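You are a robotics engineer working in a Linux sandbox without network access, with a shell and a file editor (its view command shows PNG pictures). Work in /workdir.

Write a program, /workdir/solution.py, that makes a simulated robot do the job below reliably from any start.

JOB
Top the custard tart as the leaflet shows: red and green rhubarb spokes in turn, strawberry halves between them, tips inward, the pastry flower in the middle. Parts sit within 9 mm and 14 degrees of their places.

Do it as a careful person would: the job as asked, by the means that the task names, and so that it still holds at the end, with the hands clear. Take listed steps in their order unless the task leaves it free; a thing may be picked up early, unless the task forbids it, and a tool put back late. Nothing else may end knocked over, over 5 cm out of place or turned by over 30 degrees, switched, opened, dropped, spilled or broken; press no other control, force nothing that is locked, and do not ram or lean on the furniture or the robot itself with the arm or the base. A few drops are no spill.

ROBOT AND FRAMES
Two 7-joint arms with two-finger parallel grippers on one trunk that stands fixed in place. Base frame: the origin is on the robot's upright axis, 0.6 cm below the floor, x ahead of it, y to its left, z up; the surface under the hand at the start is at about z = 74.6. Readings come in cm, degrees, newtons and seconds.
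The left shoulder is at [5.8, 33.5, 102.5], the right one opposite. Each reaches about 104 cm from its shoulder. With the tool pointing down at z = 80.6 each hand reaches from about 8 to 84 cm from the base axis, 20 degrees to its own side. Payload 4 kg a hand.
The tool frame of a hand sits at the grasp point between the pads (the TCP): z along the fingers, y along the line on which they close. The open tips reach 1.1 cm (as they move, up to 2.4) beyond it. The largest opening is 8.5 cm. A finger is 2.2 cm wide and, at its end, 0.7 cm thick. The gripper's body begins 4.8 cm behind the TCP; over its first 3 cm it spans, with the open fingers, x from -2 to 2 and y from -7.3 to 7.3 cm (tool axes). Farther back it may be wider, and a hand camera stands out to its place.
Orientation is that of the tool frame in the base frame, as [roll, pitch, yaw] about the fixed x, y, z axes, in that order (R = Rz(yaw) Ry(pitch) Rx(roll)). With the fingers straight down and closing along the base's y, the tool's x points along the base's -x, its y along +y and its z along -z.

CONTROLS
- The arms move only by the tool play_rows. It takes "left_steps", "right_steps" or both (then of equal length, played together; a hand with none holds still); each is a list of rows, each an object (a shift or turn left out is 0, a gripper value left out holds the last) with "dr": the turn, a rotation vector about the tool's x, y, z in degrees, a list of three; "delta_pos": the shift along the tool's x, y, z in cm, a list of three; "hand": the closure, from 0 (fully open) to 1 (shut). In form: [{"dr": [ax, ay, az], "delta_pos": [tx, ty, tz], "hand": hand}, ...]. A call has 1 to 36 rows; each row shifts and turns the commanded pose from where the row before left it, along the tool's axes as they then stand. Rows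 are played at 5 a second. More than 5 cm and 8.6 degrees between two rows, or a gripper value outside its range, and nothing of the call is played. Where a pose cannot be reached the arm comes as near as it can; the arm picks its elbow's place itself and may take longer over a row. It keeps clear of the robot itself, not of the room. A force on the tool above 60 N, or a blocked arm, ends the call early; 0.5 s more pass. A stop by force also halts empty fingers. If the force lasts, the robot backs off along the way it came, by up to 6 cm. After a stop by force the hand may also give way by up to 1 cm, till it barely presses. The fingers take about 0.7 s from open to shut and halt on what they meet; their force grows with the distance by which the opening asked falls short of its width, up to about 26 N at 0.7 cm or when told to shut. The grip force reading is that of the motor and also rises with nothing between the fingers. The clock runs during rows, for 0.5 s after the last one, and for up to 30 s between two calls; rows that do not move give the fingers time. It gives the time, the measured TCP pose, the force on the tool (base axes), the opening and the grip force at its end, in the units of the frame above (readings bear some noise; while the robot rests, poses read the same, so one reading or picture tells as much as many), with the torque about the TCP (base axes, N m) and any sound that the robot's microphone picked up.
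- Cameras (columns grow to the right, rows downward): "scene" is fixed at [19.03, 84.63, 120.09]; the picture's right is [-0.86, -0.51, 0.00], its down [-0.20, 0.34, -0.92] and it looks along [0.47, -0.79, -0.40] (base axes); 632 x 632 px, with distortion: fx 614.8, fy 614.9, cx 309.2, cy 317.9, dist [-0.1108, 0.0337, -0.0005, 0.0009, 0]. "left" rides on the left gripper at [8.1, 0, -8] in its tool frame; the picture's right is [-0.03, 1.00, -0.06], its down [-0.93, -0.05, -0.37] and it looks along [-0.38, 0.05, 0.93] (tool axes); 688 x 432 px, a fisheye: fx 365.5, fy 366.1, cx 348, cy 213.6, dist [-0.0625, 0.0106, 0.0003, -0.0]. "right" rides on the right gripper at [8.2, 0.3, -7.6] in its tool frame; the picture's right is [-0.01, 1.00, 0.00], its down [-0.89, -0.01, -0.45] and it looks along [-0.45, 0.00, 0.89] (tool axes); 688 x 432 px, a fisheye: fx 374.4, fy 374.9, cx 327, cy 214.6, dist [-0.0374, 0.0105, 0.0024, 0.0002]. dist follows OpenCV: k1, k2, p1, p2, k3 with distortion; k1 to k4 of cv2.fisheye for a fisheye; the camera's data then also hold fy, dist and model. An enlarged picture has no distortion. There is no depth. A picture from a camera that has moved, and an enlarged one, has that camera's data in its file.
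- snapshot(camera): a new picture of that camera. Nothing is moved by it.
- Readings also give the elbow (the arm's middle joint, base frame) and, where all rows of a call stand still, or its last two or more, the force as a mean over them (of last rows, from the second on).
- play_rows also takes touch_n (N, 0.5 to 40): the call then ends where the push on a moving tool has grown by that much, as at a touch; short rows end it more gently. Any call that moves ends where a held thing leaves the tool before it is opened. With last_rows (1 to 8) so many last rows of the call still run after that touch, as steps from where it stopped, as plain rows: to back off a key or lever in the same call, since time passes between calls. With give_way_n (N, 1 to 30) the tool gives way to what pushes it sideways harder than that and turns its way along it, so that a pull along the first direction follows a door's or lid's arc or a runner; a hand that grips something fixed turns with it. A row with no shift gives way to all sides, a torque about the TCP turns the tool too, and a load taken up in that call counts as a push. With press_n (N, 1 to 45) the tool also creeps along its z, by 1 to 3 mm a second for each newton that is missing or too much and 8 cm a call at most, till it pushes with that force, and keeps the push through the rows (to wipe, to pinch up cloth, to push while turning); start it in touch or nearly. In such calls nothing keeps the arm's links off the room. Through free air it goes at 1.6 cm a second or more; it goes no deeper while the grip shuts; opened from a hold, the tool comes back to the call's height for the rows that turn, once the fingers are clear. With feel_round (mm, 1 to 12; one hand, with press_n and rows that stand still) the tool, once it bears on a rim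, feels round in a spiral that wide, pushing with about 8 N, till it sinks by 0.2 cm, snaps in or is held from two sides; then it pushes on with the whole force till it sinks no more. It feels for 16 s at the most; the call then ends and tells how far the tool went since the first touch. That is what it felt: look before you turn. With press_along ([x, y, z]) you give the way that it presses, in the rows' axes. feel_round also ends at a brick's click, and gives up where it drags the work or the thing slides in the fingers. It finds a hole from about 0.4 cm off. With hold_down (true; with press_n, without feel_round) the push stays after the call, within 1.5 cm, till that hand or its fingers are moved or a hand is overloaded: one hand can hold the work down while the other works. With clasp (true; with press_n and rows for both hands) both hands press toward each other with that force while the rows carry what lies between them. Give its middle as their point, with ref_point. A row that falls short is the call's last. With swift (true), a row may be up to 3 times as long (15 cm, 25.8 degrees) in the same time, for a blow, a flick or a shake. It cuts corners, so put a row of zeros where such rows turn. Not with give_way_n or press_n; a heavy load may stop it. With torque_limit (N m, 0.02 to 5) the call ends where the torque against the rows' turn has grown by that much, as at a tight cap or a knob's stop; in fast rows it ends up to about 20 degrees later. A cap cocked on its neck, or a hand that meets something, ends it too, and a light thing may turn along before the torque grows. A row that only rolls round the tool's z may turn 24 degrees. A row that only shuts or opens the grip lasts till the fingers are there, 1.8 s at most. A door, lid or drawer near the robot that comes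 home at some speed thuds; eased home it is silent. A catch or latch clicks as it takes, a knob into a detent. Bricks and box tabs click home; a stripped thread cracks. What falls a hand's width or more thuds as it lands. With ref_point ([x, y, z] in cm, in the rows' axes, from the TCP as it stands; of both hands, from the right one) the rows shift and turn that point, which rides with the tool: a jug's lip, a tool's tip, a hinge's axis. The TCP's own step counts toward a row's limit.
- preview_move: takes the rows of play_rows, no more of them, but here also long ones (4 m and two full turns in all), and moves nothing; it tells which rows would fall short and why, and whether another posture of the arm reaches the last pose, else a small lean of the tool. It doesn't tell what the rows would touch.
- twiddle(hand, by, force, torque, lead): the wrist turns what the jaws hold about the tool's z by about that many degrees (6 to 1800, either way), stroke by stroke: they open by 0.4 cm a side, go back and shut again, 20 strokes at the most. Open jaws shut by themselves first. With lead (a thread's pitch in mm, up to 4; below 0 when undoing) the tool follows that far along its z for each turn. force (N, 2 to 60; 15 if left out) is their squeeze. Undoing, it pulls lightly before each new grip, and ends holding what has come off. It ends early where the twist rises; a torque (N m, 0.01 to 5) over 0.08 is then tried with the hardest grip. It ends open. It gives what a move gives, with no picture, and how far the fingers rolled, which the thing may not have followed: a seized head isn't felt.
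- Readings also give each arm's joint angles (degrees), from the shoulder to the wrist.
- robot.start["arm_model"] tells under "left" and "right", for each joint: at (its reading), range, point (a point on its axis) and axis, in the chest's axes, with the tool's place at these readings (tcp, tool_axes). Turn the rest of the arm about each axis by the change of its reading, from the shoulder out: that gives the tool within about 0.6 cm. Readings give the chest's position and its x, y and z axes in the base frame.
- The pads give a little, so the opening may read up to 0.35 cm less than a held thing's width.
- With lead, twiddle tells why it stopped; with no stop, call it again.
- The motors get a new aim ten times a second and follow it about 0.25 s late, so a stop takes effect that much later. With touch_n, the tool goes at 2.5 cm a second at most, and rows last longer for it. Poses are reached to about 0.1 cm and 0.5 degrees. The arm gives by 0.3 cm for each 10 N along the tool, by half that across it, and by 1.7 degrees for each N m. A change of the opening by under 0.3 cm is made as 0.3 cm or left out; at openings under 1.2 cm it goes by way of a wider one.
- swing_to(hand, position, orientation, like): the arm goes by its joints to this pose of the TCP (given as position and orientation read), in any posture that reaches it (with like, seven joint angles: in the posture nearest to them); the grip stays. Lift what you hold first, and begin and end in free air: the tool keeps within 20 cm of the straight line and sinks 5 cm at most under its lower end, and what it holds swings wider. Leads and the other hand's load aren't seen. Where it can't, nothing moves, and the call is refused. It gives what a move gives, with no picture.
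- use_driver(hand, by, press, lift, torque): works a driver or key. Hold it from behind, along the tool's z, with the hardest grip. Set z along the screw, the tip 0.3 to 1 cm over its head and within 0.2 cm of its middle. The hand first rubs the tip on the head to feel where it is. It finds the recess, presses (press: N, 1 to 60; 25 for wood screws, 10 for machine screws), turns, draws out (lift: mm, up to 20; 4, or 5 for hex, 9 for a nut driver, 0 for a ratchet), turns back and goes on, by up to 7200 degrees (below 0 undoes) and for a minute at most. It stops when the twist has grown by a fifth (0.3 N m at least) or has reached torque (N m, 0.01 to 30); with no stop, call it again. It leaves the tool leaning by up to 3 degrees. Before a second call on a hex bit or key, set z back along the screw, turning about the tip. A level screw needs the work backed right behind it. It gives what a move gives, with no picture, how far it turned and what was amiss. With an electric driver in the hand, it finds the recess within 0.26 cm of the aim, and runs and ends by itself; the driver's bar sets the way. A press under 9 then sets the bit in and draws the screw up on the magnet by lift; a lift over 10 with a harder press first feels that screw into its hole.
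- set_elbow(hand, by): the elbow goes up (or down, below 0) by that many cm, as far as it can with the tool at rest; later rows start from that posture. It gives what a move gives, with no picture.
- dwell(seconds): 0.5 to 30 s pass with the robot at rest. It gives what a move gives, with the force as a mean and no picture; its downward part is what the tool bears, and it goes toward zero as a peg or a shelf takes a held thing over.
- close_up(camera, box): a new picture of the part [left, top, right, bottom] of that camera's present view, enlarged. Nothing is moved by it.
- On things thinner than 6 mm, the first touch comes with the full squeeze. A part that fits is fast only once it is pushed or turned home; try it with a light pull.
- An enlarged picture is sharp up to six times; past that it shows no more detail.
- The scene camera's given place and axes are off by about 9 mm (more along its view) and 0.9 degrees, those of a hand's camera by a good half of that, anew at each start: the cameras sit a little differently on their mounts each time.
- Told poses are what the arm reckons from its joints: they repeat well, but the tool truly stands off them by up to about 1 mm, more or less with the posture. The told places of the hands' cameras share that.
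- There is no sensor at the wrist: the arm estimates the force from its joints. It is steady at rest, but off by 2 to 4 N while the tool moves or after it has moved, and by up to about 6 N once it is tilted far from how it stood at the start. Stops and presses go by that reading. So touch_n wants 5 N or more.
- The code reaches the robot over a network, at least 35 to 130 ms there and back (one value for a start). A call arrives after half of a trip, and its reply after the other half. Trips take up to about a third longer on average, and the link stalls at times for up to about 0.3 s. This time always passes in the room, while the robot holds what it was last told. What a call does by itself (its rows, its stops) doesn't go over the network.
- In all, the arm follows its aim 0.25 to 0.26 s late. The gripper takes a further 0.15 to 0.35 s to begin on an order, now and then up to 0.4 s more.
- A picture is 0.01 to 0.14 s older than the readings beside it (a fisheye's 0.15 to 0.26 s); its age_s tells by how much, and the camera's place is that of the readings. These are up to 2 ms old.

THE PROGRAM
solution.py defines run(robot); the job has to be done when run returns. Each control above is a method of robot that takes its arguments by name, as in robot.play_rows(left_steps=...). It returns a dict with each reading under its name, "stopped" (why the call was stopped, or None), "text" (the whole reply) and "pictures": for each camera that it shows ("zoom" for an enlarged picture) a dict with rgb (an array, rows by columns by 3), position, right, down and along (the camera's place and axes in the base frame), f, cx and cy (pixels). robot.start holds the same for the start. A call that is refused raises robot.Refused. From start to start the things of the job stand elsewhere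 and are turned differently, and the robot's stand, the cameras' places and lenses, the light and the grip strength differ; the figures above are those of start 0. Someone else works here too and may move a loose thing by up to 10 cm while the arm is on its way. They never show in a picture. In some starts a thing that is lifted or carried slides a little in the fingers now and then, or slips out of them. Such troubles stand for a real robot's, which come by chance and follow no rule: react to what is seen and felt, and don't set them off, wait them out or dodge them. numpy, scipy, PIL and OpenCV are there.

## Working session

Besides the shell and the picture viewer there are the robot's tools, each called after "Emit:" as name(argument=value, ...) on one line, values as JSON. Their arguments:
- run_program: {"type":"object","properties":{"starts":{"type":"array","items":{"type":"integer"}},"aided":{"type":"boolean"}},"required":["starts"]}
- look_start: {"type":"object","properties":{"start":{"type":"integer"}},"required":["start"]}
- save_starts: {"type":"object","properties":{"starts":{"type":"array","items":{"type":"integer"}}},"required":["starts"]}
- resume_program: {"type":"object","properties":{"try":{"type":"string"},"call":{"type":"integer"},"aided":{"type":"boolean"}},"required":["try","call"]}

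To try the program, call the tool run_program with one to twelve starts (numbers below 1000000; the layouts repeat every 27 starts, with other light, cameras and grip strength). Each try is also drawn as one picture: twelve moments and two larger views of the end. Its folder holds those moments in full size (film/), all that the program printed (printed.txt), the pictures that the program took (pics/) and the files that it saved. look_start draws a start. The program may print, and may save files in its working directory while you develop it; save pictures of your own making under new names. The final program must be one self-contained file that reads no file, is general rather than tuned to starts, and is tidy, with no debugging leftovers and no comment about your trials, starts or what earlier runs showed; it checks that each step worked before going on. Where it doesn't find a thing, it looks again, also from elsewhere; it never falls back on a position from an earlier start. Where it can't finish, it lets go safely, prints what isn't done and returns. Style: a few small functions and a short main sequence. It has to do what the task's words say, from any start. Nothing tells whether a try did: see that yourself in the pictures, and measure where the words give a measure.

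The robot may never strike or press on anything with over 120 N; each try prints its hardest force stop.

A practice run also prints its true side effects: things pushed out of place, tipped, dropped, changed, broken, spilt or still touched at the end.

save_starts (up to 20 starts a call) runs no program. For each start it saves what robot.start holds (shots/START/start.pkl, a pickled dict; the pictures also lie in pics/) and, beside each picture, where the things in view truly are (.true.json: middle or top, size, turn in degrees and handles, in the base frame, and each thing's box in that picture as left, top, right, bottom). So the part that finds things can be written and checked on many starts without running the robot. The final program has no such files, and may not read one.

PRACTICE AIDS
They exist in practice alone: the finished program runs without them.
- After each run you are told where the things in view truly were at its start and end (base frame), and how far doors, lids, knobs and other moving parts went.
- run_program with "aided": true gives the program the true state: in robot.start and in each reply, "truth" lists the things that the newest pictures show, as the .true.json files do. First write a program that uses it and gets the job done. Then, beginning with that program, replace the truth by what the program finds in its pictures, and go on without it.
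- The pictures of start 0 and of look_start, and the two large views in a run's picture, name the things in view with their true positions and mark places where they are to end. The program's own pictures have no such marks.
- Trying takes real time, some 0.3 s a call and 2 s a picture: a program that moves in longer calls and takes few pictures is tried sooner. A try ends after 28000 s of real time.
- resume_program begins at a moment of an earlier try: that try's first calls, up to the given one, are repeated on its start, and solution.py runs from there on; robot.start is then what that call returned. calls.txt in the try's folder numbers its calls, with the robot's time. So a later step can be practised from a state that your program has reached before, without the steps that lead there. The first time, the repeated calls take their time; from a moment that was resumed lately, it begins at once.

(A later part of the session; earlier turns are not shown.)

```bash
cd /workdir && cat dev/mk.sh && wc -l dev/p1.py dev/p2.py dev/p3.py && cat dev/p1.py
```

```text
cd /workdir; cat dev/p1.py dev/p2.py > dev/sol.py
if [ "$1" = final ]; then cp dev/sol.py solution.py; else cat dev/sol.py dev/p3.py $1 > solution.py; fi
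python -c "import ast;ast.parse(open('solution.py').read())"
  699 dev/p1.py
  583 dev/p2.py
   94 dev/p3.py
 1376 total
"""Top the custard tart as the leaflet shows: flower, red spokes, green spokes, strawberries.

Lengths are in cm and angles in degrees. A pose is a 4 x 4 matrix in the base frame. A part's
own frame lies in the middle of its flat underside, with x along it (toward a berry's tip).
"""
import copy
import itertools
import math
from collections import Counter, namedtuple
from dataclasses import dataclass, field

import cv2
import numpy as np
from scipy import ndimage
from scipy.optimize import least_squares, linear_sum_assignment, minimize
from scipy.spatial import ConvexHull, cKDTree
from scipy.spatial.transform import Rotation

# The leaflet's plan and the sizes of the things; heights count from the table top.
SPOKE_RADIUS, BERRY_RADIUS = 6.4, 8.15
RIM_OUTER, RIM_INNER, FLUTES, FLUTE_DEPTH = 11.28, 10.38, 40, 0.12
BOARD_TOP, CUSTARD_TOP, RIM_TOP = 0.8, 2.0, 2.7
BOARD_SIZE = np.array([25, 20])
LEAFLET_WIDTH, LEAFLET_BACK, LEAFLET_HEIGHT = 40.6, 15.0, 26.8
FLOWER, RED, GREEN, BERRY = "pastry flower", "red rhubarb", "green rhubarb", "strawberry half"
SHIFT_ALLOWED, TURN_ALLOWED = 0.65, 11               # the job's tolerances, less what the cameras may err
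FULL_GAP = 8.5


# ---------------------------------------------------------------- geometry

def pose(position=(0, 0, 0), yaw=0.0, pitch=0.0, roll=0.0):
    """A pose, or a stack of poses where the angles are arrays."""
    angles = np.stack(np.broadcast_arrays(roll, pitch, yaw), -1)
    matrix = np.tile(np.eye(4), (*angles.shape[:-1], 1, 1))
    matrix[..., :3, :3] = Rotation.from_euler("xyz", angles, degrees=True).as_matrix()
    matrix[..., :3, 3] = position
    return matrix


def nudge(vector):
    """The pose given by a shift and a rotation vector in radians."""
    matrix = np.eye(4)
    matrix[:3, :3] = cv2.Rodrigues(np.array(vector[3:], float))[0]
    matrix[:3, 3] = vector[:3]
    return matrix


def moved(frame, points):
    """Points given in a frame, or in each frame of a stack, as they lie in the base frame."""
    points = np.asarray(points)
    origin = frame[..., None, :3, 3] if frame.ndim == 3 and points.ndim == 2 else frame[..., :3, 3]
    return (frame[..., :3, :3] @ points if points.ndim == 1 else points @ frame[..., :3, :3].swapaxes(-1, -2)) + origin


def yaw_of(frame):
    return math.degrees(math.atan2(frame[1, 0], frame[0, 0]))


def tilt_of(frame):
    return math.degrees(math.acos(np.clip(frame[2, 2], -1, 1)))


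def wrap(angle, period=360):
    return (angle + period / 2) % period - period / 2


def apart(a, b):
    """The distance as seen from above."""
    return np.linalg.norm(np.asarray(a)[..., :2] - np.asarray(b)[..., :2], axis=-1)


def ring(radius, height, count):
    angle = np.arange(count) * 2 * np.pi / count
    return np.stack([radius * np.cos(angle), radius * np.sin(angle), np.full(count, height)], -1)


def grid(low, high, height, step):
    x, y = np.mgrid[low[0]:high[0]:step, low[1]:high[1]:step]
    return np.stack([x, y, np.full(x.shape, height)], -1)


# ---------------------------------------------------------------- shapes of the parts

class Shape:
    """A part's body, and points along the edges of its convex, coloured portion."""

    def __init__(self, colour, symmetry, corners, body=None, toppled=()):
        self.colour, self.symmetry = colour, symmetry
        hull = ConvexHull(corners)
        points, normals = [], []
        for face, (triangle, neighbours) in enumerate(zip(hull.simplices, hull.neighbors)):
            for corner, other in enumerate(neighbours):
                pair = hull.equations[[face, other], :3]
                if face < other and pair[0] @ pair[1] < 0.99999:
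                    a, b = corners[np.delete(triangle, corner)]
                    count = math.ceil(np.linalg.norm(a - b) / 0.25)
                    points += [a + (b - a) * (i + 0.5) / count for i in range(count)]
                    normals += [pair] * count
        self.points, self.normals = np.array(points), np.array(normals)
        self.skin = abs(self.normals[..., 0]) < 0.999          # cut ends are pale
        self.body = self.points if body is None else body
        self.faces = ConvexHull(self.body).equations
        self.middle = (self.body.min(0) + self.body.max(0)) / 2
        self.rests = [self.resting(pitch, roll) for pitch, roll in ((0, 0), *toppled)]

    def resting(self, pitch, roll):
        """The pose in which it lies so turned, with its middle over the origin."""
        turn = pose(pitch=pitch, roll=roll) @ pose(-self.middle)
        return pose([0, 0, -moved(turn, self.body)[:, 2].min()]) @ turn


def loft(profile, section):
    return np.array([(x, scale * y, scale * z) for x, scale in profile for y, z in section])


def make_shapes():
    arch = np.linspace(0, np.pi, 11)
    berry = loft([(1.6, 0), (1.55, 0.26), (1.43, 0.48), (1.1, 0.82), (0.7, 1.09), (0.3, 1.26),
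                  (-0.1, 1.36), (-0.5, 1.4), (-0.9, 1.36), (-1.3, 1.25), (-1.6, 1.03)],
                 list(zip(np.cos(arch), 1.06 * np.sin(arch))))
    side = [(0.9, 0), (0.9, 0.55), (0.8, 0.98), (0.58, 1.25), (0.22, 1.4)]
    stick = loft([(-2.9, 1), (2.9, 1)], side + [(-y, z) for y, z in side])
    jam = np.vstack([ring(0.83, 0.92, 20), ring(0.7, 1.1, 20), ring(0.3, 1.2, 20)])
    pastry = np.vstack([ring(r, z, 40) for r, z in ((2.35, 0), (2.35, 0.9), (1.6, 1), (0.7, 1.2))])
    rolled = [(0, roll) for roll in (97, -97, 121, -121, 180)]
    return {FLOWER: Shape("red", 45, jam, pastry),
            RED: Shape("red", 180, stick, toppled=rolled),
            GREEN: Shape("green", 180, stick, toppled=rolled),
            BERRY: Shape("red", 360, berry, toppled=[(-89.9, 0)])}


def make_cut_face():
    """Points on and around a berry's cut face, and how red they are: a red rim round a pale core."""
    points = grid((-1.5, -1.8), (2.0, 1.9), 0.2, 0.15)
    outline = ConvexHull(SHAPES[BERRY].body[:, :2]).equations
    depth = -(points[..., :2] @ outline[:, :2].T + outline[:, 2]).max(-1)
    from_core = np.hypot(np.maximum(points[..., 0] - 0.75, 0), points[..., 1])
    redness = np.interp(depth, [-0.1, 0.05], [0, 1]) * np.interp(from_core, [0.3, 0.75, 1.3], [0, 0.8, 1])
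    return points, ndimage.gaussian_filter(redness, 1), depth > -0.35


SHAPES = make_shapes()
CUT_FACE = make_cut_face()


@dataclass(eq=False)
class Part:
    kind: str
    pose: np.ndarray

    @property
    def shape(self):
        return SHAPES[self.kind]

    @property
    def middle(self):
        return moved(self.pose, self.shape.middle)

    @property
    def body(self):
        return moved(self.pose, self.shape.body)

    @property
    def face_up(self):
        return self.kind == BERRY and tilt_of(self.pose) > 115

    @property
    def is_dome(self):
        """Whether it is widest at its foot, so that the fingers hold it only there."""
        return self.kind == BERRY and tilt_of(self.pose) < 60


def tip_reach(gap):
    """How far the fingertips stand out beyond the TCP."""
    return float(np.interp(gap, [1.8, 2.8, 4, 6, 7.3, FULL_GAP], [2.43, 2.38, 2.27, 1.92, 1.58, 1.1]))


# ---------------------------------------------------------------- pictures

def surroundings(score):
    """The level that a colour score has on the large surfaces near each pixel."""
    small = ndimage.maximum_filter(ndimage.median_filter(score[4::8, 4::8], 25), 5)
    return cv2.resize(small, score.shape[::-1])


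def sure_pixels(red, blue):
    """For each colour, the pixels that surely show it; red spreads into the shade next to it."""
    redness, greenness = red + 0.5 * blue, -red - 0.35 * blue
    excess = redness - surroundings(redness)
    bright = ndimage.binary_opening((excess > 0.3) & (redness > 0.58), np.ones((3, 3)))
    shaded = (excess > 0.25) & (red > surroundings(red) + 0.45)
    return {"red": ndimage.binary_dilation(bright, iterations=12, mask=shaded),
            "green": (greenness > np.maximum(surroundings(greenness), -0.03) + 0.16) & (blue < -0.25) & (red < 0.09)}


def edge_distance(chroma, seeds):
    """Grow sure pixels to the colour edge; give each pixel's signed distance from that edge."""
    seeds = ndimage.binary_opening(seeds, np.ones((3, 3)))
    near = ndimage.binary_fill_holes(ndimage.binary_dilation(seeds, iterations=7))
    nearest = ndimage.distance_transform_edt(near, return_distances=False, return_indices=True)
    behind = cv2.blur(chroma, (3, 3))[tuple(nearest)]
    weight = seeds.astype(np.float32)
    own = cv2.blur(chroma * weight[..., None], (21, 21)) / (cv2.blur(weight, (21, 21))[..., None] + 1e-6)
    contrast = np.linalg.norm(own - behind, axis=-1) + 1e-6
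    mask = near & (((chroma - behind) * (own - behind)).sum(-1) / contrast > np.clip(0.27 * contrast, 0.09, 0.24))
    mask = cv2.morphologyEx(mask.astype(np.uint8), cv2.MORPH_CLOSE, np.ones((3, 3)))
    mask = ndimage.binary_opening(ndimage.binary_fill_holes(mask), np.ones((3, 3))).astype(np.uint8)
    inside, outside = (cv2.distanceTransform(m, cv2.DIST_L2, 5) for m in (mask, 1 - mask))
    return cv2.GaussianBlur(np.where(mask, 0.5 - inside, np.minimum(outside, 200) - 0.5), (0, 0), 0.8)


class View:
    """A picture of a hand's camera, with the maps that the searches work on."""

    def __init__(self, picture, tool, gap, mount):
        self.picture, self.tool = picture, tool
        self.told = np.eye(4)
        self.told[:3] = np.array([picture[key] for key in ("right", "down", "along", "position")]).T
        self.set_mount(mount)
        self.log = np.log(cv2.GaussianBlur(picture["rgb"].astype(np.float32), (0, 0), 0.8) + 3)
        chroma = self.log[..., [0, 2]] - self.log[..., 1:2]
        red, blue = chroma[..., 0], chroma[..., 1]
        self.edges = {colour: edge_distance(chroma, mask) for colour, mask in sure_pixels(red, blue).items()}
        self.redness, self.free = red, self.free_of_fingers(gap)
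        self.greyness = np.maximum(np.percentile((red - blue)[self.free > 0], 75) - (red - blue), 0)

    def set_mount(self, mount):
        """Correct the camera's told pose by the error of its mount."""
        self.camera = self.told @ mount
        self.eye = self.camera[:3, 3]

    def free_of_fingers(self, gap):
        free = np.zeros(self.log.shape[:2], np.uint8)
        free[3:-3, 3:-3] = 1
        levels = [(1.3, -0.12, 1.0, tip_reach(gap) + 0.2), (1.4, -0.12, 1.9, tip_reach(gap) - 3.5),
                  (2.2, -0.3, 4.5, tip_reach(gap) - 4.6), (2.2, -2.5, 6.0, tip_reach(gap) - 7.5)]
        for side, pair in itertools.product((1, -1), zip(levels, levels[1:])):
            corners = [(x, side * (gap / 2 + y), z) for half, inner, outer, z in pair
                       for x in (-half, half) for y in (inner, outer)]
            cv2.fillConvexPoly(free, cv2.convexHull(self.project(moved(self.tool, corners)).astype(np.int32)), 0)
        return free

    def project(self, points):
        local = (points - self.eye) @ self.camera[:3, :3]
        aside = np.hypot(local[..., 0], local[..., 1]) + 1e-9
        angle, lens = np.arctan2(aside, local[..., 2]), self.picture
        scale = angle * np.polyval([*lens["dist"][::-1], 1], angle ** 2) / aside
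        return local[..., :2] * scale[..., None] * [lens["f"], lens["fy"]] + [lens["cx"], lens["cy"]]

    def rays(self, pixels):
        """Lines of sight in the camera's axes."""
        lens = self.picture
        matrix = np.array([[lens["f"], 0, lens["cx"]], [0, lens["fy"], lens["cy"]], [0, 0, 1]])
        flat = cv2.fisheye.undistortPoints(pixels[None].astype(float), matrix, np.array(lens["dist"]))[0]
        return np.column_stack([flat, np.ones(len(flat))])

    def sample(self, image, points, order=1):
        where = np.moveaxis(self.project(points)[..., ::-1], -1, 0)
        if image.ndim == 3:
            layers = np.moveaxis(image, -1, 0)
            return np.stack([ndimage.map_coordinates(i, where, order=order, mode="nearest") for i in layers], -1)
        return ndimage.map_coordinates(image, where, order=order, mode="nearest")

    def sees(self, points):
        return self.sample(self.free, points, 0) > 0

    def without(self, parts):
        """This view, blind where the given parts show."""
        view = copy.copy(self)
        view.free = self.free.copy()
        for part in parts:
            outline = cv2.convexHull(self.project(part.body).round().astype(np.int32))
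            cv2.fillConvexPoly(view.free, outline, 0)
            cv2.polylines(view.free, [outline], True, 0, 5)
        return view


def vote(views, points, image_of):
    """Count the views that see each point, and average what an image of theirs shows there."""
    seen = np.array([view.sees(points) for view in views])
    values = np.array([view.sample(image_of(view).astype(np.float32), points) for view in views])
    return seen.sum(0), (seen * values).sum(0) / np.maximum(seen.sum(0), 1)


# ---------------------------------------------------------------- finding the parts

LOOSE = np.array([2, 2, 0.6, 0.5, 0.5, 2])          # how far a fit may stray: cm and radians
LEVEL = np.array([2, 2, 1e-3, 1e-3, 1e-3, 2])
SURE_FIT, GOOD_FIT, POOR_FIT = 0.05, 0.14, 0.19      # mean misfits of an outline


def outline_errors(part, view):
    """Points on the part's outline, how far outside its colour patch they lie, and the slope of that."""
    shape = part.shape
    eye = (view.eye - part.pose[:3, 3]) @ part.pose[:3, :3]
    front = np.einsum("nfk,nk->nf", shape.normals, eye - shape.points) > 0
    on_outline = (front & shape.skin).sum(1) == 1
    if part.kind == BERRY:                                      # its cut end is partly red
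        on_outline &= front.sum(1) == 1
    points = moved(part.pose, shape.points[on_outline])
    seen = view.sees(points)
    points = points[seen & (seen.sum() > 0.3 * len(points))]
    probes = points + 0.03 * np.eye(4, 3, -1)[:, None]
    error = view.sample(view.edges[shape.colour], probes)
    error = error * np.linalg.norm(points - view.eye, axis=1) / view.picture["f"]
    return points, error[0], (error[1:] - error[0]).T / 0.03


def face_errors(part, view):
    """The same for an upturned berry, whose errors are those in the redness of its cut face."""
    points, expected, used = CUT_FACE
    points = moved(part.pose, points)
    seen = used & view.sees(points)
    seen &= seen.sum() > 0.45 * used.sum()
    probes = points + 0.03 * np.eye(4, 3, -1)[:, None, None]
    redness = ndimage.gaussian_filter(view.sample(view.redness, probes), (0, 1, 1))
    core = np.median(redness[0, :12, 11:14])
    contrast = max(np.median((redness[0] - core)[expected > 0.7] / expected[expected > 0.7]), 0.3)
    error = 0.8 * (np.clip((redness - core) / contrast, 0, 1.1) - expected)[:, seen]
    return points[seen], error[0], (error[1:] - error[0]).T / 0.03
< truncated lines 330-426 >
...** 2
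    score = 0
    for view in views:
        xx, xy, yy = edge_map(view, area)
        strength = xx + yy + 0.06 ** 2
        score += cv2.filter2D((xx - yy) / strength, -1, band * (x * x - y * y), borderType=cv2.BORDER_CONSTANT)
        score += cv2.filter2D(2 * xy / strength, -1, band * 2 * x * y, borderType=cv2.BORDER_CONSTANT)
    return area[np.unravel_index(score.argmax(), score.shape)]


def fit_rim(views, middle):
    """Match both edges of the fluted rim near a guess: its middle, a crest's direction, and how well it shows."""
    outward = ring(1, 0, 6 * FLUTES + 1)
    angle = np.arctan2(outward[:, 1], outward[:, 0])

    def mismatch(guess):
        wave = FLUTE_DEPTH * np.cos(FLUTES * (angle - guess[2] / RIM_OUTER))
        radii = np.add.outer(np.add.outer([RIM_INNER, RIM_OUTER], [-0.08, 0.08]), wave)
        darkening = []
        for view in views:
            points = radii[..., None] * outward + middle + [*guess[:2], RIM_TOP - CUSTARD_TOP]
            points[0, :, outward @ (view.eye - middle) < RIM_INNER, 2] = middle[2]      # the wall's foot shows
            brightness = view.sample(view.log[..., 1], points)
            darkening += list((brightness[:, 0] - brightness[:, 1])[view.sees(points[:, 0])])
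        return -np.tanh(np.array(darkening) / 0.15).sum() / max(len(darkening), 4 * FLUTES)

    shifts = np.arange(-1.2, 1.3, 0.3)
    start = np.array(min(itertools.product(shifts, shifts, (0, 0.6, 1.2)), key=mismatch))
    best = minimize(mismatch, start, method="Nelder-Mead",
                    options=dict(initial_simplex=start + 0.15 * np.eye(4, 3, -1), xatol=0.01))
    return middle + [*best.x[:2], 0], math.degrees(best.x[2] / RIM_OUTER), -best.fun


def best_match(views, middle, low, high, yaws, score_of, step=0.2):
    """The pose at which a pattern of greyness scores best, between low and high from a middle."""
    corner = middle - 62
    _, whole = vote(views, grid(corner, middle + 62, middle[2], step), lambda view: view.greyness)
    best = -np.inf, None
    for yaw in yaws:
        area = moved(pose(middle + [*np.add(low, high) / 2, 0], yaw), grid((-36, -36), (36, 36), 0, step))
        score = score_of(ndimage.map_coordinates(whole, np.moveaxis(area - corner, -1, 0)[:2] / step, order=1), step)
        score[~(((area - middle)[..., :2] > low) & ((area - middle)[..., :2] < high)).all(-1)] = -np.inf
        if score.max() > best[0]:
            best = score.max(), pose(area[np.unravel_index(score.argmax(), score.shape)], yaw)
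    return best[1]


def rises(grey, axis):
    return np.tanh(ndimage.gaussian_filter1d(grey, 1.2, axis, order=1) / 0.08)


def find_leaflet(views, tart_foot):
    """The middle of the leaflet's foot: a white edge of known length behind the tart."""
    def score(grey, step):
        edge, length = rises(grey, 0), round(LEAFLET_WIDTH / step)
        return 2 * ndimage.uniform_filter1d(edge, length, 1) - ndimage.uniform_filter1d(edge, length + 30, 1)

    return best_match(views, tart_foot, (9, -13), (32, 13), range(-20, 21), score)


def find_board(views, level, side):
    """The middle of the grey board on one side of the tart."""
    def score(grey, step):
        cells, total = (BOARD_SIZE / step).astype(int), 0
        for axis in (0, 1):
            edge = ndimage.uniform_filter1d(rises(grey, axis), cells[1 - axis], 1 - axis)
            total += np.roll(edge, cells[axis] // 2, axis) - np.roll(edge, -(cells[axis] // 2), axis)
        return total

    return best_match(views, level, (-16, 28 * side - 12), (16, 28 * side + 12), np.arange(-90, 90, 1.5), score)


# ---------------------------------------------------------------- a camera's mount

def patch_rays(view, height):
    """Lines of sight to the middles of the colour patches that are as large as a part."""
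    mask = np.minimum(view.edges["red"], view.edges["green"]) < 0
    _, labels, stats, middles = cv2.connectedComponentsWithStats(mask.astype(np.uint8))
    rays = view.rays(middles)
    rays /= np.linalg.norm(rays, axis=1, keepdims=True)
    steepness = np.maximum(-rays @ view.camera[2, :3], 0.1)
    size = stats[:, cv2.CC_STAT_AREA] * ((view.eye[2] - height) / steepness / view.picture["f"]) ** 2
    whole = ~np.isin(np.arange(len(rays)), labels[view.free == 0])
    return rays[whole & (size > 4) & (size < 14) & (steepness > 0.6)]


def rough_mount(views, height):
    """The mount error with which the views agree on where the colour patches lie."""
    sights = [patch_rays(view, height) for view in views]

    def disagreement(vector):
        spots = []
        for view, rays in zip(views, sights):
            camera = view.told @ nudge(vector)
            rays = rays @ camera[:3, :3].T
            spots.append((camera[:3, 3] + rays * (height - camera[2, 3]) / rays[:, 2:])[:, :2])
        gaps = np.vstack([(a[:, None] - b).reshape(-1, 2) for a, b in itertools.combinations(spots, 2)])
        return gaps

    vector, spread = np.zeros(6), np.array([0.5, 0.5, 0.5, 0.01, 0.01, 0.01])
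    for limit in (2.5, 1.2, 0.7):
        same = np.linalg.norm(disagreement(vector), axis=1) < limit
        vector = least_squares(lambda v: np.append(disagreement(v)[same], 0.15 * v / spread), vector,
                               x_scale=spread, loss="soft_l1", f_scale=0.15).x
    return nudge(vector)


def refine_mount(mount, views, parts):
    """Fit the mount error together with the places of parts that lie flat."""
    parts = [part for part in parts if tilt_of(part.pose) < 1 and part.kind != FLOWER]
    for _ in range(4):
        stiffness, pull = np.diag(np.array([0.5, 0.5, 0.5, 0.01, 0.01, 0.01]) ** -2), np.zeros(6)
        for part in parts:
            blocks = []
            for view in views:
                points, errors, slopes = outline_errors(part, view)
                axes = view.camera[:3, :3]
                blocks.append(np.column_stack([
                    slopes[:, :2], np.cross(points - part.middle, slopes)[:, 2], np.ones(len(points)),
                    slopes @ axes, np.cross(points - view.eye, slopes) @ axes, errors])
                    * robust_weights(errors, 0.1)[:, None])
            own, rest = np.hsplit(np.vstack(blocks), [4])
            rest = rest - own @ np.linalg.lstsq(own, rest, rcond=None)[0]
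            stiffness += rest[:, :6].T @ rest[:, :6]
            pull += rest[:, :6].T @ rest[:, 6]
        mount = mount @ nudge(np.linalg.solve(stiffness, pull))
        for view in views:
            view.set_mount(mount)
        parts = [fit(part, views, LEVEL, 3) for part in parts]
    return mount


# ---------------------------------------------------------------- what is known of the table

def places(tart):
    """The parts as they are to lie, in the order of the leaflet's steps."""
    def spread(kind, radius, angles):
        return [Part(kind, tart @ pose(yaw=angle) @ pose([radius, 0, 0], 180)) for angle in angles]

    return ([Part(FLOWER, tart)] + spread(RED, SPOKE_RADIUS, range(0, 360, 90))
            + spread(GREEN, SPOKE_RADIUS, range(45, 360, 90)) + spread(BERRY, BERRY_RADIUS, np.arange(22.5, 360, 45)))


def offset(part, place):
    """How far a part is from filling a place; 1 is as far as is allowed."""
    if part.kind != place.kind:
        return np.inf
    turn = max(abs(wrap(yaw_of(part.pose) - yaw_of(place.pose), part.shape.symmetry)), tilt_of(part.pose))
    return max(apart(part.middle, place.middle) / SHIFT_ALLOWED, turn / TURN_ALLOWED)


@dataclass
class Scene:
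    table: float
    tart: np.ndarray = None                             # on the custard's middle, x along a red spoke
    leaflet: np.ndarray = None
    boards: list = None
    parts: list = field(default_factory=list)
    failures: list = field(default_factory=list)        # tool poses at which a step went wrong
    inspections: int = 0

    def on_tart(self, points):
        return apart(points, self.tart[:3, 3]) < RIM_OUTER

    def open_places(self):
        return [place for place in places(self.tart) if all(offset(part, place) > 1 for part in self.parts)]

    def loose_parts(self):
        plan = places(self.tart)
        return [part for part in self.parts if all(offset(part, place) > 1 for place in plan)]

    def lacks_parts(self):
        return bool(Counter(place.kind for place in places(self.tart)) - Counter(part.kind for part in self.parts))

    def behind_leaflet(self, points):
        local = moved(np.linalg.inv(self.leaflet), points)
        return (local[..., 0] > 0) & (abs(local[..., 1]) < LEAFLET_WIDTH / 2 + 0.3 * local[..., 0])

    def locate_tart(self, views):
        middle, crest, clarity = fit_rim(views, rough_tart(views, self.table + CUSTARD_TOP))
        if clarity > CLEAR_RIM:
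            facing = 0 if self.tart is None else yaw_of(self.tart)
            self.tart = pose(middle, facing + wrap(crest - facing, 360 / FLUTES))
        return clarity > CLEAR_RIM

    def align_pattern(self):
        """Turn the pattern by whole flutes, if that suits the parts on the tart better."""
        def mismatch(tart):
            plan = places(tart)
            return sum(min(1.5, *(offset(part, place) for place in plan)) for part in self.parts if self.on_tart(part.middle))

        turns = sorted(wrap(np.arange(FLUTES) * 360 / FLUTES), key=abs)[:FLUTES // 4]
        self.tart = min(self.tart @ pose(yaw=turns), key=mismatch)

    def locate_fixtures(self, views):
        foot = self.tart[:3, 3] - [0, 0, CUSTARD_TOP]
        self.leaflet = find_leaflet(views, foot)
        self.boards = [find_board(views, foot + [0, 0, BOARD_TOP], side) for side in (1, -1)]

    def depth_on_board(self, spot):
        """How far a spot lies inside a board's edge; below zero outside it."""
        return max((BOARD_SIZE / 2 - abs(moved(np.linalg.inv(board), spot)[:2])).min() for board in self.boards)

    def levels_at(self, spot, doubt):
        """The heights of the surfaces on which a part may rest whose middle is within doubt of this spot."""
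        if self.on_tart(spot):
            return [self.table + CUSTARD_TOP]
        depth = self.depth_on_board(spot)
        return [self.table + top for top, fits in ((0, depth < doubt - 0.7), (BOARD_TOP, depth > -doubt)) if fits]

    def ways_to_lie(self, kind, spots, views):
        """The part of a kind that best fits a colour patch if it leans, lies flat or has toppled, with the odds against each."""
        shape, level = SHAPES[kind], np.mean(self.levels_at(spots[0], 2))
        guesses = [Part(kind, pose([*spot[:2], level], yaw)) for spot in spots for yaw in range(0, shape.symmetry, 45)]
        leaning = fit(best_fit(guesses, views), views)
        spot = leaning.middle
        frames = [pose([*spot[:2], z], yaw_of(leaning.pose) + turn) for z in self.levels_at(spot, 0.5)
                  for turn in range(0, 360, 60 if kind == BERRY else 360)]
        propped = self.depth_on_board(spot) < -0.25 and max(map(self.depth_on_board, leaning.body[::3])) > -0.15
        sunk = min(self.levels_at(spot, 3)) - leaning.body[:, 2].min()
        return [((1.2 if propped else 1.6) + 3 * max(sunk - 0.35, 0), leaning)] + [
            (odds, best_fit([Part(kind, frame @ rest) for frame in frames for rest in rests], views))
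            for odds, rests in ((1, shape.rests[:1]), (1.35 if propped else 1.05, shape.rests[1:])) if rests]

    def explanations(self, colour, spots, views):
        return [way for kind in SHAPES if SHAPES[kind].colour == colour for way in self.ways_to_lie(kind, spots, views)]

    def area_around(self, spot, reach):
        """A grid at about the height of the parts that lie there."""
        area = grid(spot - reach, spot + reach, self.table + BOARD_TOP + 0.5, 0.2)
        area[self.on_tart(area), 2] = self.table + CUSTARD_TOP + 0.8
        return area

    def upturned_berries(self, views, spot, reach):
        """Berries near a spot that lie with their cut face up, and so make no solid red patch."""
        unexplained, rest = [view.without(self.parts) for view in views], SHAPES[BERRY].resting(12, 180)
        parts = [best_fit([Part(BERRY, pose([*at[:2], z], yaw) @ rest) for z in self.levels_at(at, 0.5)], unexplained)
                 for at, yaw in cut_faces(views, self.area_around(spot, reach + 2))
                 if apart(at, spot) < reach and not self.behind_leaflet(at)]
        return [part for part in parts if misfit(part, unexplained) < GOOD_FIT]

    def add(self, part):
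        """Take a part for real if there is room for it."""
        if room := all(overlap(part, other) < 0.45 for other in self.parts):
            self.parts.append(part)
        return room

    def confirm(self, part, views):
        """Correct a part's pose by new views, or forget the part if they do not show it so."""
        self.parts.remove(part)
        unexplained = [view.without(self.parts) for view in views]
        found = fit(part, unexplained, LEVEL)
        if misfit(found, unexplained) > POOR_FIT or apart(found.middle, part.middle) > 1:
            return False
        if misfit(found, unexplained) > SURE_FIT and not found.face_up:
            rivals = self.explanations(part.shape.colour, [found.middle], unexplained)
            if likeliest([(0.7, found), *rivals], unexplained) is not found or self.upturned_berries(views, found.middle, 1):
                return False
        part.pose = turned_by_petals(found, unexplained).pose
        self.parts.append(part)
        return True

    def locate_parts(self, views, spot, reach=22, checked=14):
        """Check the parts known to lie flat around a spot, and find the others anew."""
        self.parts = [part for part in self.parts if tilt_of(part.pose) < 1 or apart(part.middle, spot) > checked]
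        for part in [part for part in self.parts if apart(part.middle, spot) < checked]:
            self.confirm(part, views)
        for part in self.upturned_berries(views, spot, reach):
            self.add(part)
        area = self.area_around(spot, reach)
        for colour in ("red", "green"):
            unexplained = [view.without(self.parts) for view in views]
            seen, share = vote(unexplained, area, lambda view: view.edges[colour] < 1)
            patches = (seen > 1) & (share > 0.7) & ~self.behind_leaflet(area) & (apart(area, spot) < reach)
            while (depth := ndimage.distance_transform_edt(patches)).max() > 1.5:
                peak = area[np.unravel_index((ndimage.uniform_filter(depth, 3) * patches).argmax(), depth.shape)]
                spots = [peak, area[patches & (apart(area, peak) < 4)].mean(0)]
                patches &= apart(area, peak) > 1.2
                part = turned_by_petals(likeliest(self.explanations(colour, spots, unexplained), unexplained), unexplained)
                if misfit(part, unexplained) < GOOD_FIT and self.add(part):
                    unexplained = [view.without([part]) for view in unexplained]
                    patches[patches] = cKDTree(part.body[:, :2]).query(area[patches][:, :2])[0] > 0.6
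```

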